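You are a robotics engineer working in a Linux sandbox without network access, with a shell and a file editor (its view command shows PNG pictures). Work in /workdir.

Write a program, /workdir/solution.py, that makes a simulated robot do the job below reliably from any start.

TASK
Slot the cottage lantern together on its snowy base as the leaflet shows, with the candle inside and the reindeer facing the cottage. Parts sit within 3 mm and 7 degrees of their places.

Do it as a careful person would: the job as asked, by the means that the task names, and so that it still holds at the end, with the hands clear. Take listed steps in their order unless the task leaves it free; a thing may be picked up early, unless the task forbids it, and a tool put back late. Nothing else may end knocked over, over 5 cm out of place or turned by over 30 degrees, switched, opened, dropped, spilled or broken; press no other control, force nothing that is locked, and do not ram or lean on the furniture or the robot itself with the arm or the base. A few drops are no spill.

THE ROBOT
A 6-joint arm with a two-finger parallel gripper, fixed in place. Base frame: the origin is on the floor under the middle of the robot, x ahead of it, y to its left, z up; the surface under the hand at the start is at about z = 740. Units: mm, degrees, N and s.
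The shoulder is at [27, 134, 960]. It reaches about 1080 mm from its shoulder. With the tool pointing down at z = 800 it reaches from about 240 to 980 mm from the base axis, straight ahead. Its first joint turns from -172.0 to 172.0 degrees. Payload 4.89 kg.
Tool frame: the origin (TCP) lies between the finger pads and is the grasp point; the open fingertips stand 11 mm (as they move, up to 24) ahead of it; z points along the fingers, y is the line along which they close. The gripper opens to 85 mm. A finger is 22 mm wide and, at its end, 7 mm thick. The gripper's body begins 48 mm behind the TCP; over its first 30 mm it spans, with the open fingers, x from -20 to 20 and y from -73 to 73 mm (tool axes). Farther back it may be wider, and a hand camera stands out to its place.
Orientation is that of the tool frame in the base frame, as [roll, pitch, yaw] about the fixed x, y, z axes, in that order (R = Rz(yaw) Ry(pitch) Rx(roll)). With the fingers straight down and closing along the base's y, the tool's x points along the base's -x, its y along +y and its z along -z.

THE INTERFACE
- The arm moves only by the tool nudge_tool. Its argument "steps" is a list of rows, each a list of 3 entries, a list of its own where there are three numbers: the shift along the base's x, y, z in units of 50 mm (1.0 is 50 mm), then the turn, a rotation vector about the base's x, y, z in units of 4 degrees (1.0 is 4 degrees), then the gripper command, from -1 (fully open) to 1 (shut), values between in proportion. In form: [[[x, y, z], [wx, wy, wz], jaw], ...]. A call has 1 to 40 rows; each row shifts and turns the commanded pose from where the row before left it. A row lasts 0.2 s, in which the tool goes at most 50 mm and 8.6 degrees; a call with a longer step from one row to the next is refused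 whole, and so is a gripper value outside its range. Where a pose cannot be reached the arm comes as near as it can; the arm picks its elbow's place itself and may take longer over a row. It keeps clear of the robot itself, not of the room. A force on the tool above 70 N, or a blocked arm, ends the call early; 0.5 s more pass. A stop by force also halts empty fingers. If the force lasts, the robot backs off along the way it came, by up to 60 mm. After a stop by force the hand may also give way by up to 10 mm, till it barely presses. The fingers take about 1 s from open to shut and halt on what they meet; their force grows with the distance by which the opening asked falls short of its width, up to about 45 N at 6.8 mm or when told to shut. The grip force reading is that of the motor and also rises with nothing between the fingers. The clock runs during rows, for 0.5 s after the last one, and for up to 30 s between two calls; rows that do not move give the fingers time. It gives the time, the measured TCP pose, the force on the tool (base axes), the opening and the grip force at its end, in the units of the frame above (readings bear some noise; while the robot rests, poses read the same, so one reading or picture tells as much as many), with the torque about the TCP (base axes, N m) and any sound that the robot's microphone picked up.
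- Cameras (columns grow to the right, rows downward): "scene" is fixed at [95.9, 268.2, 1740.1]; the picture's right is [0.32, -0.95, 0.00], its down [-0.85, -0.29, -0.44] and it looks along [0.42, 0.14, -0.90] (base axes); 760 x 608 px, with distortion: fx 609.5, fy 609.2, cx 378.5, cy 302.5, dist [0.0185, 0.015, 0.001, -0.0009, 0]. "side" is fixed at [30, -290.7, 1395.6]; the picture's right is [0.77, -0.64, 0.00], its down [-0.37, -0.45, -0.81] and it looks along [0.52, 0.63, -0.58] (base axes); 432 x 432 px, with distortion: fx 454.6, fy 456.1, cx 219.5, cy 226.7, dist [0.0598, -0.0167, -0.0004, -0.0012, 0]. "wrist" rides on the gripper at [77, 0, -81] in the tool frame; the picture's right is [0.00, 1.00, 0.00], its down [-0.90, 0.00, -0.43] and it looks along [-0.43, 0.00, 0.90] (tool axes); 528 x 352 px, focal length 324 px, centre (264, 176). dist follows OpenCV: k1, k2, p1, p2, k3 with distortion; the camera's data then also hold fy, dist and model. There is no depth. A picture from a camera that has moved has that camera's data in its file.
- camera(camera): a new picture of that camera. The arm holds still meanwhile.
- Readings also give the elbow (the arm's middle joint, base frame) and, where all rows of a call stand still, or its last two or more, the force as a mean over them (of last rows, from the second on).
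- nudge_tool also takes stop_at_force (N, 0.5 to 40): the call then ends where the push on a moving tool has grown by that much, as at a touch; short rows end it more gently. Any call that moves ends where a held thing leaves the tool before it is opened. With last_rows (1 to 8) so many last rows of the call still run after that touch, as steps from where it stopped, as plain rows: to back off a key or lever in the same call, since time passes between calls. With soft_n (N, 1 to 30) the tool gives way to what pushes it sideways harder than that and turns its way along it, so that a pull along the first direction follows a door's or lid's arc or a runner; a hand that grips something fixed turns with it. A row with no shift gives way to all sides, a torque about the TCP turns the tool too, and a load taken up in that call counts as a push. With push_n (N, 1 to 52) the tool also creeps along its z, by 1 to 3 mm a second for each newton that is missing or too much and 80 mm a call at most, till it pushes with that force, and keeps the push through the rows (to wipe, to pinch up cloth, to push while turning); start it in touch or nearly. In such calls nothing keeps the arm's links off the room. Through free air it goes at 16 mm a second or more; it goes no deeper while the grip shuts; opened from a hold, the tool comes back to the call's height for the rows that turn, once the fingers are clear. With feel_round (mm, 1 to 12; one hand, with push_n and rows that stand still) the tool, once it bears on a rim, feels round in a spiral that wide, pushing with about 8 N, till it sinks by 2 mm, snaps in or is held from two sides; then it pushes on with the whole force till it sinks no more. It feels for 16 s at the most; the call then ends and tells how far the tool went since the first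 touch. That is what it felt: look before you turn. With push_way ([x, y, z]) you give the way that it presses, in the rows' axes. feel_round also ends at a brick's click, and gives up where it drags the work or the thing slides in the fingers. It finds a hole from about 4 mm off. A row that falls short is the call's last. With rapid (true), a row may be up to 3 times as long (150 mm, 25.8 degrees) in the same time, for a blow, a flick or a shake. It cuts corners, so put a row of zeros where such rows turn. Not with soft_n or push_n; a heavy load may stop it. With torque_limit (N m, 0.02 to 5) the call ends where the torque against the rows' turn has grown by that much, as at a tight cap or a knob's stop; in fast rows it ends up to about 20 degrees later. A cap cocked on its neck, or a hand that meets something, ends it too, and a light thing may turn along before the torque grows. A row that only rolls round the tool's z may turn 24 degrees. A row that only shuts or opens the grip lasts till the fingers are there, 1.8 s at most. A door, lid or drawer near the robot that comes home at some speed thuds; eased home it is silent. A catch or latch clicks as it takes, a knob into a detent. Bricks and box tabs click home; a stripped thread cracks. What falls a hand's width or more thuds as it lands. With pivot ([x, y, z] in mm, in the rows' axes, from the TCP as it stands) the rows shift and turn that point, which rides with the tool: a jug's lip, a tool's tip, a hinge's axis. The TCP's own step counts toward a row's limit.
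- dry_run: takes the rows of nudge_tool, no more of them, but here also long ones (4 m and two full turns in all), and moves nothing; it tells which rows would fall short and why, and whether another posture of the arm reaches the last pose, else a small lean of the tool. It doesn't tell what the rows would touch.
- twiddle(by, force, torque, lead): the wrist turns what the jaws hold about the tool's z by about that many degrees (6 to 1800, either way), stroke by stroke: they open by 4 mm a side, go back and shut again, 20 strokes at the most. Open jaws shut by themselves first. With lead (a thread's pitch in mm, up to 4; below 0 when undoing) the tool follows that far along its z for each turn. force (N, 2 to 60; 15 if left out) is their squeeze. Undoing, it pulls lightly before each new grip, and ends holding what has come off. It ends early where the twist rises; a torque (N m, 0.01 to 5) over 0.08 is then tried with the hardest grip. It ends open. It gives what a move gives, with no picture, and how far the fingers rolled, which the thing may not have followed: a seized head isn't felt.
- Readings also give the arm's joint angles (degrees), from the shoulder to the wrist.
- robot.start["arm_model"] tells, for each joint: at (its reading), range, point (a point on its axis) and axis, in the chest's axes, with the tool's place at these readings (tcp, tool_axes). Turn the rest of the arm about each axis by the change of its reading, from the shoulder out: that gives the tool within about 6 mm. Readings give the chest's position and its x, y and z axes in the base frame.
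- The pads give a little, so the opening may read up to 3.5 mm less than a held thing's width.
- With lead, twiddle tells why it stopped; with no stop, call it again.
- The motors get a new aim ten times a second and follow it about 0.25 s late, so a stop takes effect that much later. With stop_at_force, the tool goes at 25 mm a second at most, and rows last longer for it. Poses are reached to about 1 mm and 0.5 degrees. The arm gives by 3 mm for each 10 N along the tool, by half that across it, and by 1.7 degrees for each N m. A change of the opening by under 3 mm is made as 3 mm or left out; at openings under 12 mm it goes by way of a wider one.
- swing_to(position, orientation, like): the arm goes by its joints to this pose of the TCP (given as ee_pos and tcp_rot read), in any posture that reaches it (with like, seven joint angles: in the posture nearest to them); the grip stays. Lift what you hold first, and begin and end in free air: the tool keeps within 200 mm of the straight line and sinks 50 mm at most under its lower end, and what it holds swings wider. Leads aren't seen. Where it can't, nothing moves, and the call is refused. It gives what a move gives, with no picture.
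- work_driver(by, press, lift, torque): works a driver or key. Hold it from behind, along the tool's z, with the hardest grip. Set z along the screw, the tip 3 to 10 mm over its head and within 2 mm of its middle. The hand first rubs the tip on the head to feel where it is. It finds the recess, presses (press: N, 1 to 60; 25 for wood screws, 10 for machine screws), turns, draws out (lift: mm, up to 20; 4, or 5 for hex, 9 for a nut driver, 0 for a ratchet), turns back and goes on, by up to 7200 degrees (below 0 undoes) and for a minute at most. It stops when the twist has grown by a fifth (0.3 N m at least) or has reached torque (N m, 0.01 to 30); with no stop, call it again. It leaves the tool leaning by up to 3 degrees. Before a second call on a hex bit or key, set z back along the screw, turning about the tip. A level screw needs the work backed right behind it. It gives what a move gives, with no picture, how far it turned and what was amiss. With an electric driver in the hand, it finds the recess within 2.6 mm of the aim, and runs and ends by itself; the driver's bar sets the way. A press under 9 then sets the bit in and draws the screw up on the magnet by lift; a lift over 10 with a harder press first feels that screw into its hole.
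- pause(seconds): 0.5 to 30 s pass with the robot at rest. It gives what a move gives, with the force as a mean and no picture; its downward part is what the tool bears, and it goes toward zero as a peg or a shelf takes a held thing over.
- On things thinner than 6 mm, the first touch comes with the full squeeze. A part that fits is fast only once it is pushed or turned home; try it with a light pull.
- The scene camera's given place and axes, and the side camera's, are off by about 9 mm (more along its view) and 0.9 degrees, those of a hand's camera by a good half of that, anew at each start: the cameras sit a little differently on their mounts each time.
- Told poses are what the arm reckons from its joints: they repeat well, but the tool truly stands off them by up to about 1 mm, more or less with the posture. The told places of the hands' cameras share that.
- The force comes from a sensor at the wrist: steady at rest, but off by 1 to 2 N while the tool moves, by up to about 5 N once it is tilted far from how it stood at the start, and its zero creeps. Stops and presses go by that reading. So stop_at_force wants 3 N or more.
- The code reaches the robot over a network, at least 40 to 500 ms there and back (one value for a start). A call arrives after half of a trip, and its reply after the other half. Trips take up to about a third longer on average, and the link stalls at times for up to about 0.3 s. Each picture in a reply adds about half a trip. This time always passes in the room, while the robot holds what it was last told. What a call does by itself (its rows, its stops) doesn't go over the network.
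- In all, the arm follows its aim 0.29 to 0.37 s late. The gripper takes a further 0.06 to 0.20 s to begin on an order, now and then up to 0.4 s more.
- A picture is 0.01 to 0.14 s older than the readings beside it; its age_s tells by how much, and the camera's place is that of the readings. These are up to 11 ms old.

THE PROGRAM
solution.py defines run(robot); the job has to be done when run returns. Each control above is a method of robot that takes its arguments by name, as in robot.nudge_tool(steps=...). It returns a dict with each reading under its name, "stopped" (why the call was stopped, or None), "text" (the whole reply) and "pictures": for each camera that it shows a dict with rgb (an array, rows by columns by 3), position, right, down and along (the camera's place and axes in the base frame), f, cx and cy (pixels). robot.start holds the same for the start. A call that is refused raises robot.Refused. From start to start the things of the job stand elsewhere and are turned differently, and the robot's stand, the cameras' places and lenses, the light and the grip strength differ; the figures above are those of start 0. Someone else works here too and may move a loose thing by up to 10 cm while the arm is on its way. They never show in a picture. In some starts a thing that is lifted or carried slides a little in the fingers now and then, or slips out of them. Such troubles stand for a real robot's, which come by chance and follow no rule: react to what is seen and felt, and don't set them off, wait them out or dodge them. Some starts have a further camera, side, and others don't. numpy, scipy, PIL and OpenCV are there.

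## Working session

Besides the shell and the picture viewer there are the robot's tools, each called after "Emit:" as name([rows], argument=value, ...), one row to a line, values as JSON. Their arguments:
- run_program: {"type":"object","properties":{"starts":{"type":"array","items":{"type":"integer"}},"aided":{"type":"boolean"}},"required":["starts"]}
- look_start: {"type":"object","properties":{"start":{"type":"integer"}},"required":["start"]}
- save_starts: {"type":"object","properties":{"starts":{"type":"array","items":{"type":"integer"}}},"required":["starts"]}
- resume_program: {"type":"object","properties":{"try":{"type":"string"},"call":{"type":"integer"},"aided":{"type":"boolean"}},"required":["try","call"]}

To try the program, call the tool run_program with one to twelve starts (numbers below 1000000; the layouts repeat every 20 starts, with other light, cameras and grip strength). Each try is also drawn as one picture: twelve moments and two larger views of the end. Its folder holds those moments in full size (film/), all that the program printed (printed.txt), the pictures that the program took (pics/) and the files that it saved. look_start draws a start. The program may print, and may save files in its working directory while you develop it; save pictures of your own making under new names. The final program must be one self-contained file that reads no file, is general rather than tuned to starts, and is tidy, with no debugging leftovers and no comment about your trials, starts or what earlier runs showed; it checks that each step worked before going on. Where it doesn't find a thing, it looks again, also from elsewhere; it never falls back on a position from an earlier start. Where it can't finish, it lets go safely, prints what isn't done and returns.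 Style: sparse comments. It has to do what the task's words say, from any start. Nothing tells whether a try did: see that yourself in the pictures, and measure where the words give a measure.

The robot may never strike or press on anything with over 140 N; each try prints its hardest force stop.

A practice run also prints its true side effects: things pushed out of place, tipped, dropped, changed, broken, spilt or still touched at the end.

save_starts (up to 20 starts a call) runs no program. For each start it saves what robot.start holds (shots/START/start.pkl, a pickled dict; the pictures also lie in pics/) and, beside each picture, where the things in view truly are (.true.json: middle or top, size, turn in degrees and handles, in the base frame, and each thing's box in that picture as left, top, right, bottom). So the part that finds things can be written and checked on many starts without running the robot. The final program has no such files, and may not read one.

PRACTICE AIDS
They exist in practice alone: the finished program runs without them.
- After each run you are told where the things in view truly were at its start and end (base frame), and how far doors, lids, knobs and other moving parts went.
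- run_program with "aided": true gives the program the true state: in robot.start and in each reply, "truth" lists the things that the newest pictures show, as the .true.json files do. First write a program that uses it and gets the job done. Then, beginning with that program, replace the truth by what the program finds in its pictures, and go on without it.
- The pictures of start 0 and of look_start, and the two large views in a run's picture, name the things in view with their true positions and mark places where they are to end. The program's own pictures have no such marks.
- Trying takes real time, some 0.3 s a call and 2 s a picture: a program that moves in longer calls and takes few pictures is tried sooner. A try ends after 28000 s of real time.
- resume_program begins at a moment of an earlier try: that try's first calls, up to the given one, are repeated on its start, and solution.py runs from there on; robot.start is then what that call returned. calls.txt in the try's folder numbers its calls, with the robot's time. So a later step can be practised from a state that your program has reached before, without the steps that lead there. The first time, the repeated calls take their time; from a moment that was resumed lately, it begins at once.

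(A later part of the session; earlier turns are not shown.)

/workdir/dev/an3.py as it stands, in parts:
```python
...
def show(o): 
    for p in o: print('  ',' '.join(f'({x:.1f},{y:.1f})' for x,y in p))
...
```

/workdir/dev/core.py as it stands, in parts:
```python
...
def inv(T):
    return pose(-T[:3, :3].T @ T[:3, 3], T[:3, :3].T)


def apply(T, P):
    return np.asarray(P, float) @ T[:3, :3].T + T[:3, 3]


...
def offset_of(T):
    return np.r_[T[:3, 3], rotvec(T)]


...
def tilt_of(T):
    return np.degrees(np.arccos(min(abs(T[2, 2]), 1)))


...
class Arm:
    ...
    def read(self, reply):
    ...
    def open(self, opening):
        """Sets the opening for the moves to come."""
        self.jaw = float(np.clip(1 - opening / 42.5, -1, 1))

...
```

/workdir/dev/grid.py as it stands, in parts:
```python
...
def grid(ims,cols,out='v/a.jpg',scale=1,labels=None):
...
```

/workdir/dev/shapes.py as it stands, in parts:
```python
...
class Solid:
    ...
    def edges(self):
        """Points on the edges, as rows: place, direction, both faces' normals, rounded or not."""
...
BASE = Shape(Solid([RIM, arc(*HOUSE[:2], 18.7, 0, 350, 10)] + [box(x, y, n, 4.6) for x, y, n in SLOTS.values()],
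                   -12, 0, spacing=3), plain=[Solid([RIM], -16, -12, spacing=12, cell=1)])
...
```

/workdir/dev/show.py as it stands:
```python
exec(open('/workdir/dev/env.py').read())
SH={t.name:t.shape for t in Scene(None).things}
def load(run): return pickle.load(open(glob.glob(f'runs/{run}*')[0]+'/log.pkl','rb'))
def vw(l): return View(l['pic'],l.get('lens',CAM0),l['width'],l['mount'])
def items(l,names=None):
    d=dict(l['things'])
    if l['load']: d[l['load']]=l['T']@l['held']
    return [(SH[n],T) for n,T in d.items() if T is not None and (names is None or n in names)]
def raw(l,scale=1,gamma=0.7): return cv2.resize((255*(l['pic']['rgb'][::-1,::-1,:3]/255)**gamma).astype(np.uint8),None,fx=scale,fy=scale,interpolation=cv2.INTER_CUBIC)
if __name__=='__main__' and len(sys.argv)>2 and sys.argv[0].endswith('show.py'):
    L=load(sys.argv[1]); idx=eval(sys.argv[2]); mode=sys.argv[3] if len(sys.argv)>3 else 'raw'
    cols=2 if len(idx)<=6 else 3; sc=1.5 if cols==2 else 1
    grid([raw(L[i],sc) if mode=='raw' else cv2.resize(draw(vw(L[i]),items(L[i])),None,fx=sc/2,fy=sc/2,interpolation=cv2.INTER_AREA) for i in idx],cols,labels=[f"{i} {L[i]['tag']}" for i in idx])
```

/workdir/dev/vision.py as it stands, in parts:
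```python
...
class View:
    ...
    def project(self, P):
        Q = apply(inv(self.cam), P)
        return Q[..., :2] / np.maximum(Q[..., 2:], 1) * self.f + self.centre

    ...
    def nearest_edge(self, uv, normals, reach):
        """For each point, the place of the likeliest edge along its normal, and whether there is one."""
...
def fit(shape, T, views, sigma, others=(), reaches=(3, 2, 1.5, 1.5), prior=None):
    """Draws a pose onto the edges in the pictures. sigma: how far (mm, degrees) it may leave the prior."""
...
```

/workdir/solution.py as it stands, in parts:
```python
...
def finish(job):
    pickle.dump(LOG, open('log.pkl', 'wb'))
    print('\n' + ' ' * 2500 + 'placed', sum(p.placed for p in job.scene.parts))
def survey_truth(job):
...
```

```bash
cd /workdir; sed -i "s/ + ' ' \* 2500 + 'placed'/ + '. ' * 0 + 'placed'/" dev/dbg.py; for s in 4 6 1; do echo == $s; grep -E "^[a-z]|lift|load|seat|Not done|check" runs/011_start$s/printed.txt | cut -c1-150 | tail -22; done; cat > dev/slides.py <<'EOF'
exec(open('/workdir/dev/show.py').read())
for d in sorted(glob.glob(f'runs/{sys.argv[1]}*')):
    L=pickle.load(open(d+'/log.pkl','rb')); ref={}; out=[]
    for i,l in enumerate(L):
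        n=l['load']
        if not n or not l['truth']: continue
        if l['tag'].startswith('gripped'): ref[n]=l['held']
        if n not in ref: continue
        T=l['T']@ref[n]; c=apply(T,SH[n].middle); key=n.split()[-1] if 'roof' not in n and 'gable' not in n and 'fir' not in n else n
        tr=sorted([t for t in l['truth'] if key in t['name']],key=lambda t:np.linalg.norm(t['centre']-c))
        if not tr: continue
        e=tr[0]['centre']-c
        if np.linalg.norm(e)>2 and (not out or out[-1][0]!=n or np.linalg.norm(out[-1][2]-e)>1.5): out.append((n,i,e,T[:3,:3].T@e,tr[0]['tilt'],round(tilt_of(T))))
    print(d); [print('  ',*o) for o in out]
EOF
python3 dev/slides.py 011
```

```text
== 4
  check 0.92 64 [ 0.6 -0.3 -1.2 -0.4  0.2  0. ]
door gable
#17 gripped door gable   lift True None 4.1 [ 0.9  0.9 -1.1]
#18 high door gable   load 0.8 187 [ 0.   0.1 -0.7  0.3  0.1  0.4]
#19 low door gable   load 0.72 184 [-0.1 -0.1 -4.4  0.2 -0.1  0.3]
  seat (0, 0) [-0.4  0.6 15.  -0.  -0.1  0. ] -> [ 0.   0.3  0.4 -0.  -0.2  0. ] F [0.7 0.8 0.9] stopped in row 18: t
  check 0.85 601 [-0.1  0.3 -0.2 -0.5  0.1 -0.1]
window gable
#23 gripped window gable   lift True None 4.1 [ 0.3  0.7 -0.8]
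#24 high window gable   load 0.68 164 [ -0.1  -0.2 -13.4   0.2  -0.1  -0.2]
#25 low window gable   load 0.73 244 [ -0.4   0.2 -12.9   0.2  -0.2  -0. ]
  seat (0, 0) [ 0.3 -0.  15.2 -0.1 -0.1 -0.2] -> [ 0.1 -0.4 -0.8 -0.1 -0.1 -0.2] F [0.3 0.  0. ] stopped in row 18: t
  check 0.86 538 [-0.3 -0.4 -0.3 -0.9  0.1 -0. ]
left wall
#29 gripped left wall   lift True None 4.1 [ 0.6  0.8 -1. ]
#30 high left wall   load 0.8 173 [-0.4  0.1 -0.1  0.2 -0.1  0.4]
#31 low left wall   load 0.76 187 [-0.3  0.2 -0.9  0.2 -0.   0.5]
  seat (0, 0) [ 0.1  0.  63.7 -0.2 -0.1  0.2] -> [ 0.6  0.1  0.5 -0.2 -0.1  0.2] F [0.6 0.4 0.8] stopped in row 11: t
  check 0.96 396 [-0.5 -0.3 -0.2  0.4 -0.   0.5]
right wall
#35 gripped right wall   lift True None 4.1 [ 0.3  0.9 -0.7]
Not done: the arm was stopped on its way: stopped in row 6: the held thing left the tool; the commanded pose is now the measured one
== 6
  seat (0, 0) [ 0.2  0.3 15.6  0.2 -0.3 -0.1] -> [-0.1  0.4  9.9  0.3 -0.3 -0.2] F [0.5 0.  0.5] stopped in row 10: t
#15 blocked candle   seat (0, 0.8) [-0.   1.  15.9 -0.2  0.2  0.4] -> [-0.4  0.8  9.8 -0.2  0.2  0.4] F [ 0.3 -0.1  0.6] stopped in row 11: t
#16 blocked candle   seat (0, -0.8) [ 0.5 -1.1 16.4 -0.2  0.2 -0.1] -> [ 0.  -0.8  9.7 -0.2  0.2 -0.1] F [ 0.  -0.1 -0.1] stopped in row 10: t
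#17 blocked candle   seat (1.5, 0) [ 1.3 -0.3 15.3 -0.2  0.2 -0.1] -> [ 2.1 -0.2 -1.9 -0.2  0.2 -0.1] F [0.1 0.  0.6] stopped in row 19: t
  check 0.95 63 [ 0.6 -0.8 -1.3 -0.6 -0.4  0. ]
door gable
#21 gripped door gable   lift True None 4.1 [ 0.5  0.5 -0.6]
#22 high door gable   load 0.78 258 [ 0.4 -0.1  0.9 -0.1  0.1  0.2]
#23 low door gable   load 0.69 258 [ 0.4 -0.2  0.9 -0.2  0.1  0.3]
  seat (0, 0) [ 0.2  0.5 15.5  0.1  0.1  0.3] -> [ 0.   0.1 -0.2  0.1 -0.1  0.3] F [-1.6 -0.2  4.7] 
  check 0.8 543 [ 0.   0.7 -0.7 -1.2 -0.4  0.6]
window gable
#27 gripped window gable   lift True None 4.1 [1.9 0.7 0.5]
#28 high window gable   load 0.78 334 [ 0.2  0.  -1.2  0.   0.  -0. ]
#29 low window gable   load 0.77 333 [ 0.2 -0.  -0.2 -0.   0.  -0. ]
  seat (0, 0) [-0.5  0.  14.5  0.1  0.  -0.2] -> [-0.1 -0.4  8.3 -0.   0.  -0.2] F [0.5 0.4 0.5] stopped in row 10: t
#30 blocked window gable   seat (0, 0.8) [ 0.2  1.  14.5  0.1  0.  -0.2] -> [ 0.3  0.9  9.9  0.1  0.  -0.2] F [0.  0.5 1.1] stopped in row 9: th
#31 blocked window gable   seat (0, -0.8) [ 0.  -0.3 14.9  0.1  0.  -0.2] -> [-0.5 -0.6 -0.9  0.1  0.  -0.2] F [0.6 0.3 1.5] stopped in row 18: t
  check 0.79 599 [-0.4  0.8 -0.6  0.3 -0.5  0.1]
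left wall
#35 gripped left wall   lift True None 4.1 [ 0.  -0.2 -0.7]
Not done: the arm was stopped on its way: stopped in row 6: the held thing left the tool; the commanded pose is now the measured one
== 1
#50 low chimney roof   load 0.83 249 [-0.2  0.   0.   0.1  0.1  0.1]
#51 low chimney roof   load 0.83 249 [ 0.  0. -0. -0. -0.  0.]
  seat 0 [ 0.4  0.1  5.3 -0.5  0.4  0.2] F [ 0.3  0.1 -0.2] stopped in row 12: t
#52 high chimney roof   load 0.85 249 [-0.   0.   0.1  0.1 -0.   0. ]
#53 low chimney roof   load 0.83 249 [ 0.  -0.  -0.1 -0.1  0.1 -0. ]
#54 low chimney roof   load 0.83 249 [ 0.  0. -0. -0. -0. -0.]
  seat 0.3 [ 0.6 -0.5  4.8 -1.4  0.1 -0.1] F [ 0.6 -0.3 -0.5] stopped in row 14: t
#55 high chimney roof   load 0.84 249 [ 0.   0.   0.1  0.1 -0.1  0.1]
#56 low chimney roof   load 0.88 249 [ 2.1 -0.1 -2.5 -0.1 -0.2 -0.1]
#57 low chimney roof   load 0.87 249 [-0.  0.  0. -0.  0. -0.]
#58 low chimney roof   load 0.85 249 [-0. -0. -0.  0.  0.  0.]
  seat -0.3 [ 0.4 -0.6 -0.  -0.6 -0.   0. ] F [0.2 0.4 1.3] stopped in row 19: t
  check 0.94 329 [ 0.4  0.1  0.9  0.2 -0.3 -0. ]
tabbed fir half
#62 gripped tabbed fir half   lift True None 3.9 [ 0.2 -0.1 -0.3]
#63 high tabbed fir half   load 0.86 281 [  0.   -0.1 -11.   -0.2  -0.    0. ]
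#64 low tabbed fir half   load 0.82 267 [-0.  -0.  -5.1 -0.  -0.  -0. ]
  seat (0, 0) [-0.4  0.1 14.7 -0.1 -0.   0.1] -> [-0.1 -0.4 -1.6 -0.2 -0.   0.1] F [-0.6  0.4  3.2] 
  check 0.74 307 [ 0.1  1.  -1.4 -0.8  0.  -0.3]
pointed fir half
#68 gripped pointed fir half   lift True None 3.9 [0.2 0.2 0.2]
Not done: the arm was stopped on its way: stopped in row 7: the held thing left the tool; the commanded pose is now the measured one
runs/011_start1
   candle 12 [-1.7 -0.5 -1.7] [ 1.8 -0.4 -1.6] 1 0
   dormer roof 42 [-0.7  0.1 -3. ] [ 1.5  0.4 -2.7] 37 40
   chimney roof 56 [-0.4  0.6 -3.2] [ 2.1 -0.7 -2.4] 40 40
   tabbed fir half 64 [ 0.5  1.1 -5.3] [-0.9 -0.8 -5.2] 0 0
   pointed fir half 69 [  76.3 -171.8 -137.3] [ 186.2   16.6 -138.7] 103 1
runs/011_start4
   door gable 19 [-0.5 -0.1 -5.7] [-0.4 -0.3 -5.7] 0 0
   window gable 24 [ -1.2   0.5 -26.6] [ -1.4  -0.2 -26.6] 0 0
   right wall 36 [  -7.1   11.5 -148.1] [ -14.2    1.6 -148.1] 0 0
runs/011_start5
runs/011_start6
   left wall 36 [ -48.   114.5 -138. ] [-115.4  -42.1 -139.1] 90 1
```

```bash
cd /workdir && cat > dev/t8.py <<'EOF'
exec(open('/workdir/dev/show.py').read())
from PIL import Image
ims=[];lab=[]
for r in ('011_start4','011_start6','011_start1'):
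    L=load(r); ims.append(raw(L[-1],1.4)); lab.append(r)
    f=sorted(glob.glob(f'runs/{r}/pics/*scene.png'))[-1]; ims.append(np.array(Image.open(f).convert('RGB'))[60:552]); lab.append('scene')
    print([t for t in L[-1]['truth2'] if 'side wall' in t['name'] or 'pointed' in t['name']])
    print(open(f'runs/{r}/calls.txt').read().splitlines()[-7:], L[-2]['T'][:3,3], L[-1]['T'][:3,3])
grid(ims,2,labels=lab)
EOF
python3 dev/t8.py
```

```text
[{'name': 'side wall', 'centre': [542.0, 657.0, 757.0], 'size': [84.0, 4.0, 59.0], 'yaw': -91.0, 'tilt': 90, 'foot_top_z': [755.0, 759.0]}, {'name': 'side wall', 'centre': [383.0, 423.0, 785.0], 'size': [84.0, 4.0, 59.0], 'yaw': 60.0, 'tilt': 0, 'foot_top_z': [756.0, 815.0]}, {'name': 'pointed fir half', 'centre': [594.0, 93.0, 789.0], 'size': [56.0, 4.0, 92.0], 'yaw': -91.0, 'tilt': 0, 'foot_top_z': [743.0, 835.0]}]
['118 273.3 s nudge_tool', '119 273.8 s camera', '120 277.1 s nudge_tool', '121 279.4 s nudge_tool', '122 281.4 s pause', '123 282.0 s camera', '124 282.9 s camera'] [503.5 762.2 796.2] [491.4 682.1 918. ]
[{'name': 'side wall', 'centre': [668.0, 665.0, 772.0], 'size': [84.0, 4.0, 59.0], 'yaw': -86.0, 'tilt': 0, 'foot_top_z': [743.0, 802.0]}, {'name': 'side wall', 'centre': [640.0, 502.0, 757.0], 'size': [84.0, 4.0, 59.0], 'yaw': -78.0, 'tilt': 90, 'foot_top_z': [755.0, 759.0]}, {'name': 'pointed fir half', 'centre': [717.0, 5.0, 789.0], 'size': [56.0, 4.0, 92.0], 'yaw': -84.0, 'tilt': 0, 'foot_top_z': [743.0, 835.0]}]
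['117 212.5 s nudge_tool', '118 212.7 s camera', '119 215.3 s nudge_tool', '120 217.2 s nudge_tool', '121 218.9 s pause', '122 219.1 s camera', '123 219.4 s camera'] [676.6 537.  796.1] [688.2 387.4 918.4]
[{'name': 'side wall', 'centre': [542.0, 174.0, 786.0], 'size': [84.0, 4.0, 59.0], 'yaw': -62.0, 'tilt': 1, 'foot_top_z': [756.0, 815.0]}, {'name': 'side wall', 'centre': [609.0, 210.0, 785.0], 'size': [84.0, 4.0, 59.0], 'yaw': -62.0, 'tilt': 0, 'foot_top_z': [756.0, 815.0]}, {'name': 'pointed fir half', 'centre': [631.0, -106.0, 774.0], 'size': [56.0, 4.0, 92.0], 'yaw': 96.0, 'tilt': 103, 'foot_top_z': [736.0, 812.0]}]
['220 467.3 s nudge_tool', '221 467.7 s camera', '222 470.7 s nudge_tool', '223 472.9 s nudge_tool', '224 474.8 s pause', '225 475.2 s camera', '226 475.8 s camera'] [670.8 -88.7 810.1] [560.3  48.9 932.4]
```

View /workdir/v/a.jpg

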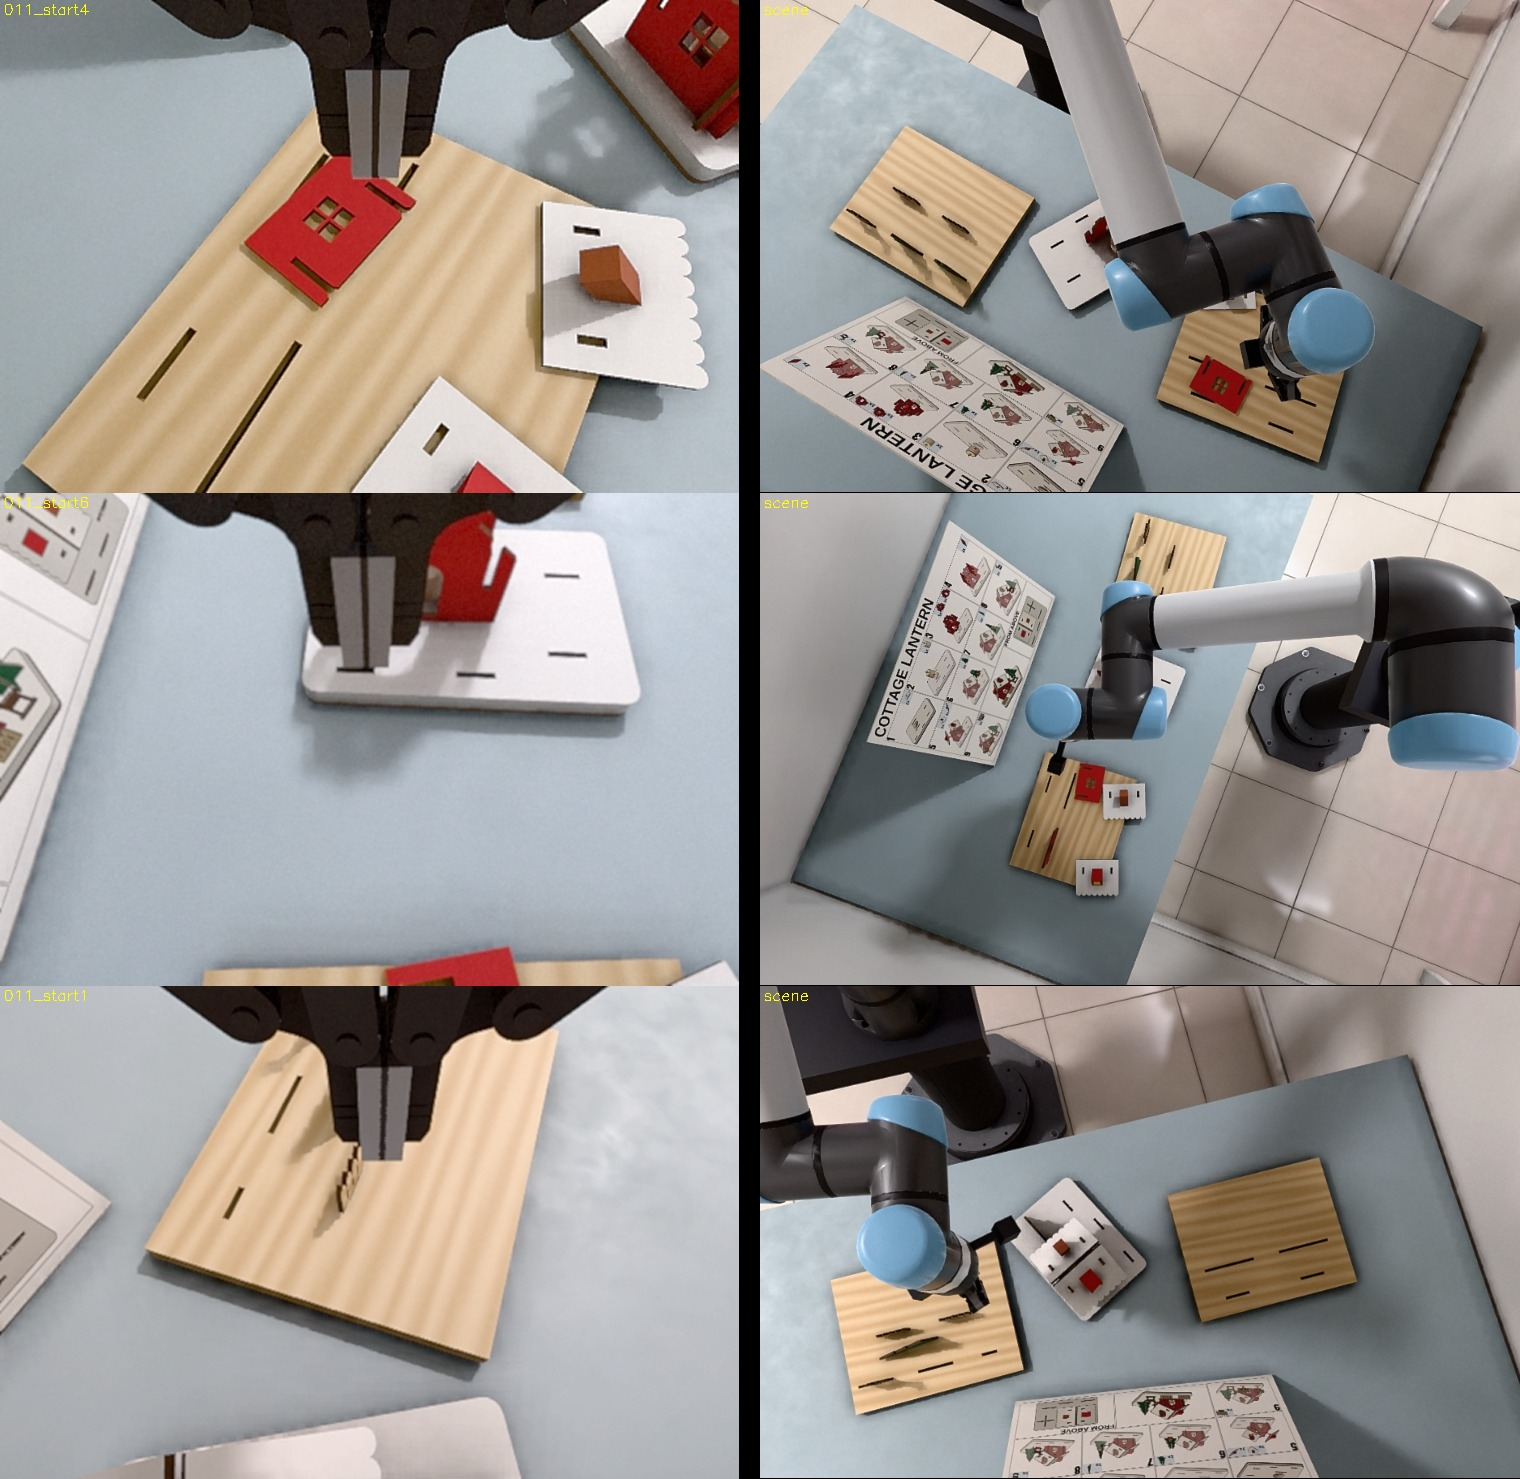

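```bash
cd /workdir && sed -n '1,19p' runs/011_start6/printed.txt | cut -c1-140; grep -E "tab |miss|seat [-0]" runs/011_start5/printed.txt runs/011_start1/printed.txt | cut -d: -f2| cut -c1-110; tail -32 runs/011_start5/printed.txt | grep -E "seat|check|load|grip" | cut -c1-140
```

```text
#0 survey #1 survey #2 survey #3 survey #4 survey #5 base cal 0.78
#6 base cal 0.77
#7 base cal 0.79
#8 base cal 0.76
#9 base cal 0.79
mount [-1.9 -1.7  9.7  0.   0.6 -0.2] base [ 629.9  249.   756.5   -0.1    0.3 -179.9]
candle
#10 candle   sight 0.94 80 [ 1.   0.5 -0.2  0.2 -0.1  0. ]
#11 above candle   near 0.9 158 [ 0.2 -0.1 -0.3  0.1 -0.2 -0. ] tilts 0 0
  grip 36.0 force [0.1 0.1 1.2] err [-0.7  0.5 -0.  -0.1 -0.2 -0. ]
#12 gripped candle   lift True None 36.0 [ 0.3  0.  -0.6]
#13 high candle   load 0.75 80 [ 1.4 -0.1 -2.4 -0.2  2.2 -0. ]
  base 0.8 415 [ 0.1 -0.   0.5 -0.  -0.  -0.1]
#14 low candle   load 0.73 79 [-0.5  0.   1.1 -0.1 -2.9 -0. ]
  base 0.73 299 [ 0.3  0.6 -0.3 -0.  -0.   0. ]
  seat (0, 0) [ 0.2  0.3 15.6  0.2 -0.3 -0.1] -> [-0.1  0.4  9.9  0.3 -0.3 -0.2] F [0.5 0.  0.5] stopped in row 10: t
#15 blocked candle   seat (0, 0.8) [-0.   1.  15.9 -0.2  0.2  0.4] -> [-0.4  0.8  9.8 -0.2  0.2  0.4] F [ 0.3 -0.1  0.6] stopped in row 11: 
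#16 blocked candle   seat (0, -0.8) [ 0.5 -1.1 16.4 -0.2  0.2 -0.1] -> [ 0.  -0.8  9.7 -0.2  0.2 -0.1] F [ 0.  -0.1 -0.1] stopped in row 10:
#17 blocked candle   seat (1.5, 0) [ 1.3 -0.3 15.3 -0.2  0.2 -0.1] -> [ 2.1 -0.2 -1.9 -0.2  0.2 -0.1] F [0.1 0.  0.6] stopped in row 19: t
  tab 0.86 343 [0.3, 31.71, 0.21]
  tab 0.72 331 [0.42, -32.32, 0.3]
  miss 0.73 504 [-0.04, 0.09, -0.1] [0.76, 1.05, -0.61] 0
  miss 0.77 508 [-0.11, -0.1, -0.03] [0.35, -0.01, 0.38] 0
  seat 0 [-0.1 -0.3  0.4 -0.1 -0.2 -0.1] F [ 0.1 -0.5 -0.4] stopped in row 18
  tab 0.77 232 [-0.28, -31.74, -0.19]
  tab 0.67 258 [-0.5, 32.36, -0.33]
  miss 0.61 205 [-0.0, -0.19, 0.4] [0.31, 0.0, -0.69] 0
  seat 0 [ 0.4  0.4  6.   0.2 -0.1  0.3] F [1.2 0.  1.4] stopped in row 11
  tab 0.77 207 [-0.01, -32.01, 0.01]
  tab 0.73 234 [-0.48, 32.33, -0.31]
  miss 0.59 193 [-0.31, -0.21, 0.03] [-0.98, -0.4, -0.33] 0
  miss 0.55 192 [-0.42, -0.22, -0.11] [-0.82, -0.49, -0.15] 0.5840925460024808
  miss 0.66 207 [0.01, -0.11, 0.12] [-0.44, 0.89, -0.15] 0
  miss 0.56 218 [0.03, -0.21, 0.16] [-0.33, -0.09, 0.09] 0
  seat 0.3 [0.8 0.3 0.9 0.1 0.4 0.1] F [0.5 0.2 1.3] stopped in row 19
  tab 0.81 310 [-0.14, 32.24, -0.19]
  tab 0.87 330 [-0.15, -31.73, -0.25]
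  miss 0.75 656 [0.01, 0.32, -0.03] [-0.2, -0.62, -0.59] 0
  miss 0.69 651 [0.07, 0.09, 0.06] [-0.24, 0.05, -0.57] 1.02819984309517
  seat 0 [ 1.   0.8  0.5  1.1  0.1 -0.1] F [-0.4 -0.4  1.2] stopped in row 19
  tab 0.67 243 [-0.41, -31.6, -0.27]
  tab 0.72 218 [-0.32, 32.19, -0.22]
  miss 0.56 199 [-0.42, 0.25, 0.06] [0.72, 0.47, 0.07] 0
  miss 0.51 202 [-0.31, 0.16, 0.02] [0.68, 0.07, -0.1] -0.7153757633062215
  seat 0 [ 0.4  0.1  5.3 -0.5  0.4  0.2] F [ 0.3  0.1 -0.2] stopped in row 12
  tab 0.62 237 [-0.35, -32.02, -0.23]
  tab 0.7 201 [-0.14, 31.7, -0.08]
  miss 0.64 200 [-0.21, -0.15, 0.06] [0.35, 0.83, -0.38] 0
  miss 0.65 211 [-0.33, -0.04, -0.09] [0.12, 0.02, 0.41] -1.2709156157882506
  seat 0.3 [ 0.6 -0.5  4.8 -1.4  0.1 -0.1] F [ 0.6 -0.3 -0.5] stopped in row 14
  tab 0.69 225 [-0.36, -31.81, -0.25]
  tab 0.67 195 [-0.21, 31.83, -0.12]
  miss 0.59 202 [-0.26, 0.04, -0.01] [2.75, -0.17, -2.56] 0
  miss 0.61 189 [-0.3, -0.05, 0.03] [-0.25, 0.31, -0.18] 0
  miss 0.59 187 [-0.19, 0.12, 0.01] [-0.41, -0.0, -0.23] -0.44344654543148904
  seat -0.3 [ 0.4 -0.6 -0.  -0.6 -0.   0. ] F [0.2 0.4 1.3] stopped in row 19
#73 low reindeer   load 0.67 172 [-0.  -0.2 -0.  -0.1 -0.   0. ]
  seat (0, 0) [-0.3 -0.3 15.   0.1 -0.3  0. ] -> [-0.2 -0.3 -0.   0.1 -0.3  0. ] F [0.6 0.5 0.5] stopped in row 18: t
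  check 0.88 318 [-0.3  0.5 -0.6 -0.1 -0.3  0.3]
  grip 46.8 force [1.1 0.3 3.2] err [-0.1 -0.5 -0.3  0.  -0.2 -0.2]
#77 gripped left fence   lift True None 46.8 [ 1.5  0.3 -0.3]
#78 high left fence   load 0.84 334 [ 0.1  0.9 -0.8  0.5 -0.1 -0.2]
#79 low left fence   load 0.87 334 [ 0.  -0.  -0.  -0.1 -0.   0. ]
  seat (0, 0) [-0.   0.8 14.9  0.3  0.1 -0.1] -> [-0.2  0.4 -0.8  0.3  0.1 -0.1] F [ 0.2  0.5 -0.6] stopped in row 18: t
  check 0.93 338 [-0.1  0.3 -0.1  0.5 -0.2  0.7]
  grip 46.8 force [ 0.2 -0.1  0. ] err [ 0.2 -0.6 -0.2 -0.1 -0.  -0.1]
#83 gripped right fence   lift True None 46.8 [ 0.2 -0.3 -0.6]
#84 high right fence   load 0.85 353 [-0.1 -1.1 -0.5 -0.1  0.1 -0. ]
#85 low right fence   load 0.81 353 [-0.   0.1  0.1 -0.2  0.1 -0.1]
  seat (0, 0) [-0.   0.4 15.  -0.   0.1 -0. ] -> [-0.3  0.1 -0.3 -0.   0.1 -0. ] F [ 0.5  1.2 -0.3] stopped in row 19: t
  check 0.93 332 [ 0.2 -0.2 -0.1 -0.6 -0.1  0.2]
```

```bash
cd /workdir && python3 dev/show.py 011_start6 "[10,13,14,15,29,30]" fit
```

```text
(no output)
```

View /workdir/v/a.jpg

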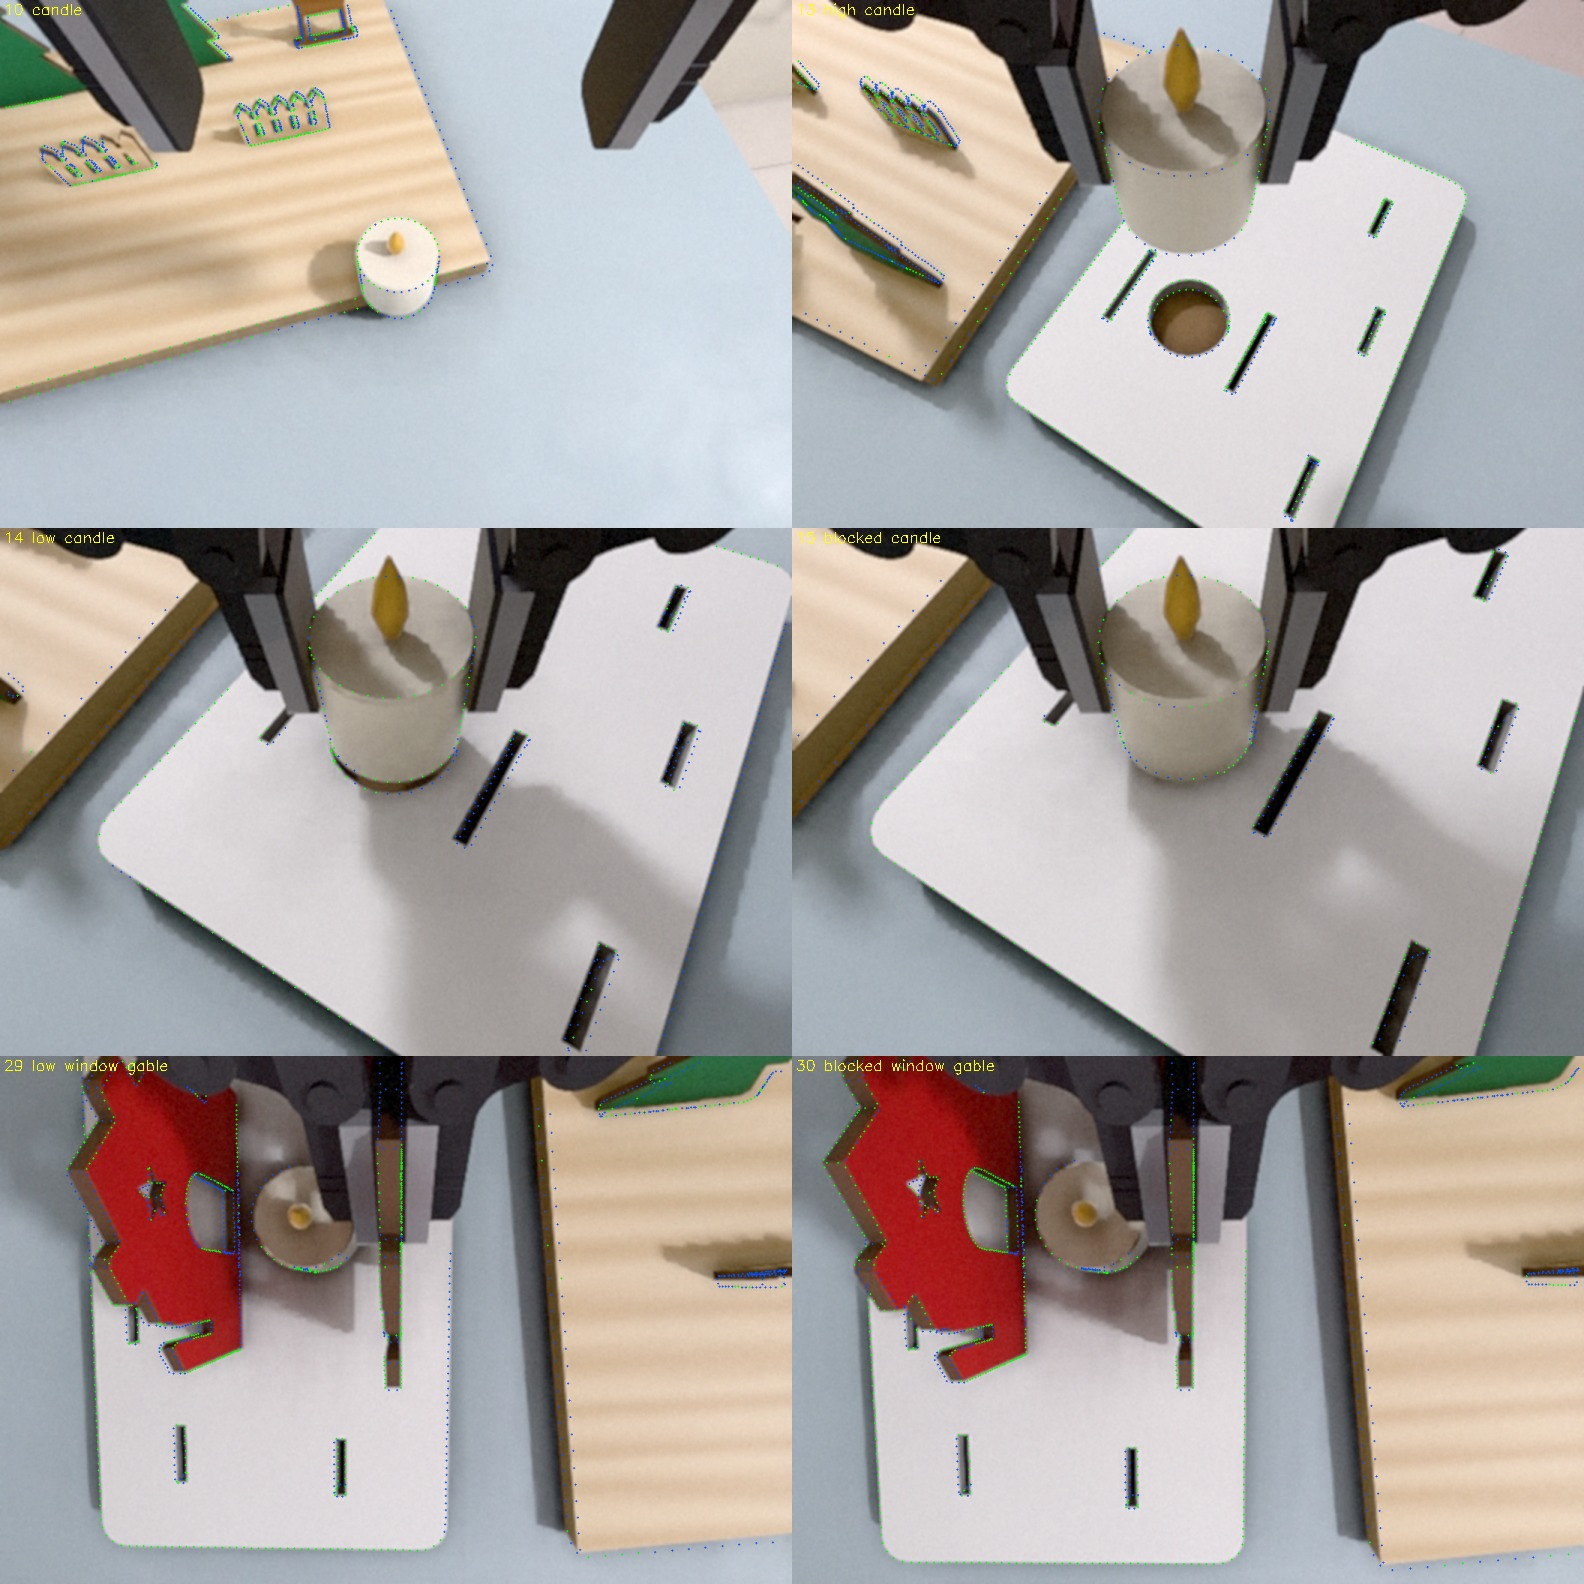

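```bash
cd /workdir && python3 - <<'EOF'
import pickle
for s in range(20):
    S=pickle.load(open(f'shots/{s}/start.pkl','rb')); p=S['pictures']['wrist']
    print(s,p['rgb'].shape,{a:b for a,b in p.items() if a not in('rgb','position','right','down','along','age_s')},list(S['pictures']))
EOF
cat > dev/t9.py <<'EOF'
exec(open('/workdir/dev/show.py').read())
L=load('011_start6'); ims=[]
for i in (5,6,7,8):
    l=dict(L[i]); l['mount']=L[10]['mount']; v=vw(l); m=fit(BASE,L[10]['things']['base'],[v],[50]*6)
    P,n=v.edges(BASE,m.T,[]); uv=v.project(apply(m.T,P)); q,ok=v.nearest_edge(uv,n,3)
    im=cv2.resize(v.rgb.astype(np.uint8),None,fx=2,fy=2,interpolation=cv2.INTER_CUBIC)
    for a,b in zip(uv[ok],q[ok]): cv2.line(im,tuple(((a+.5)*2).astype(int)),tuple(((a+.5)*2+(b-a)*20).astype(int)),(255,0,0),1)
    ims.append(im); print(m.share,offset_of(inv(L[10]['things']['base'])@m.T))
grid(ims,2,scale=.75)
EOF
python3 dev/t9.py
```

```text
0 (352, 528, 3) {'f': 323.7, 'cx': 264.0, 'cy': 176.0} ['scene', 'wrist', 'side']
1 (352, 528, 3) {'f': 323.7, 'cx': 264.0, 'cy': 176.0} ['scene', 'wrist', 'side']
2 (352, 528, 3) {'f': 323.7, 'cx': 264.0, 'cy': 176.0} ['scene', 'wrist', 'side']
3 (352, 528, 3) {'f': 323.7, 'cx': 264.0, 'cy': 176.0} ['scene', 'wrist', 'side']
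4 (352, 528, 3) {'f': 323.7, 'cx': 264.0, 'cy': 176.0} ['scene', 'wrist', 'side']
5 (352, 528, 3) {'f': 323.7, 'cx': 264.0, 'cy': 176.0} ['scene', 'wrist', 'side']
6 (352, 528, 3) {'f': 323.7, 'cx': 264.0, 'cy': 176.0} ['scene', 'wrist', 'side']
7 (352, 528, 3) {'f': 323.7, 'cx': 264.0, 'cy': 176.0} ['scene', 'wrist', 'side']
8 (352, 528, 3) {'f': 323.7, 'cx': 264.0, 'cy': 176.0} ['scene', 'wrist', 'side']
9 (352, 528, 3) {'f': 323.7, 'cx': 264.0, 'cy': 176.0} ['scene', 'wrist', 'side']
10 (352, 528, 3) {'f': 323.7, 'cx': 264.0, 'cy': 176.0} ['scene', 'wrist', 'side']
11 (352, 528, 3) {'f': 323.7, 'cx': 264.0, 'cy': 176.0} ['scene', 'wrist', 'side']
12 (352, 528, 3) {'f': 323.7, 'cx': 264.0, 'cy': 176.0} ['scene', 'wrist', 'side']
13 (352, 528, 3) {'f': 323.7, 'cx': 264.0, 'cy': 176.0} ['scene', 'wrist', 'side']
14 (352, 528, 3) {'f': 323.7, 'cx': 264.0, 'cy': 176.0} ['scene', 'wrist', 'side']
15 (352, 528, 3) {'f': 323.7, 'cx': 264.0, 'cy': 176.0} ['scene', 'wrist', 'side']
16 (352, 528, 3) {'f': 323.7, 'cx': 264.0, 'cy': 176.0} ['scene', 'wrist', 'side']
17 (352, 528, 3) {'f': 323.7, 'cx': 264.0, 'cy': 176.0} ['scene', 'wrist', 'side']
18 (352, 528, 3) {'f': 323.7, 'cx': 264.0, 'cy': 176.0} ['scene', 'wrist', 'side']
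19 (352, 528, 3) {'f': 323.7, 'cx': 264.0, 'cy': 176.0} ['scene', 'wrist', 'side']
0.922 [ 0.1  0.2  0.5  0.2  0.1 -0. ]
0.7334525939177102 [ 0.2 -0.  -0.   0.3 -0.  -0. ]
0.7788649706457925 [-0.  -0.1  0.2 -0.   0.  -0. ]
0.7628083491461101 [ 0.5 -0.2 -0.2  0.1 -0.  -0. ]
```

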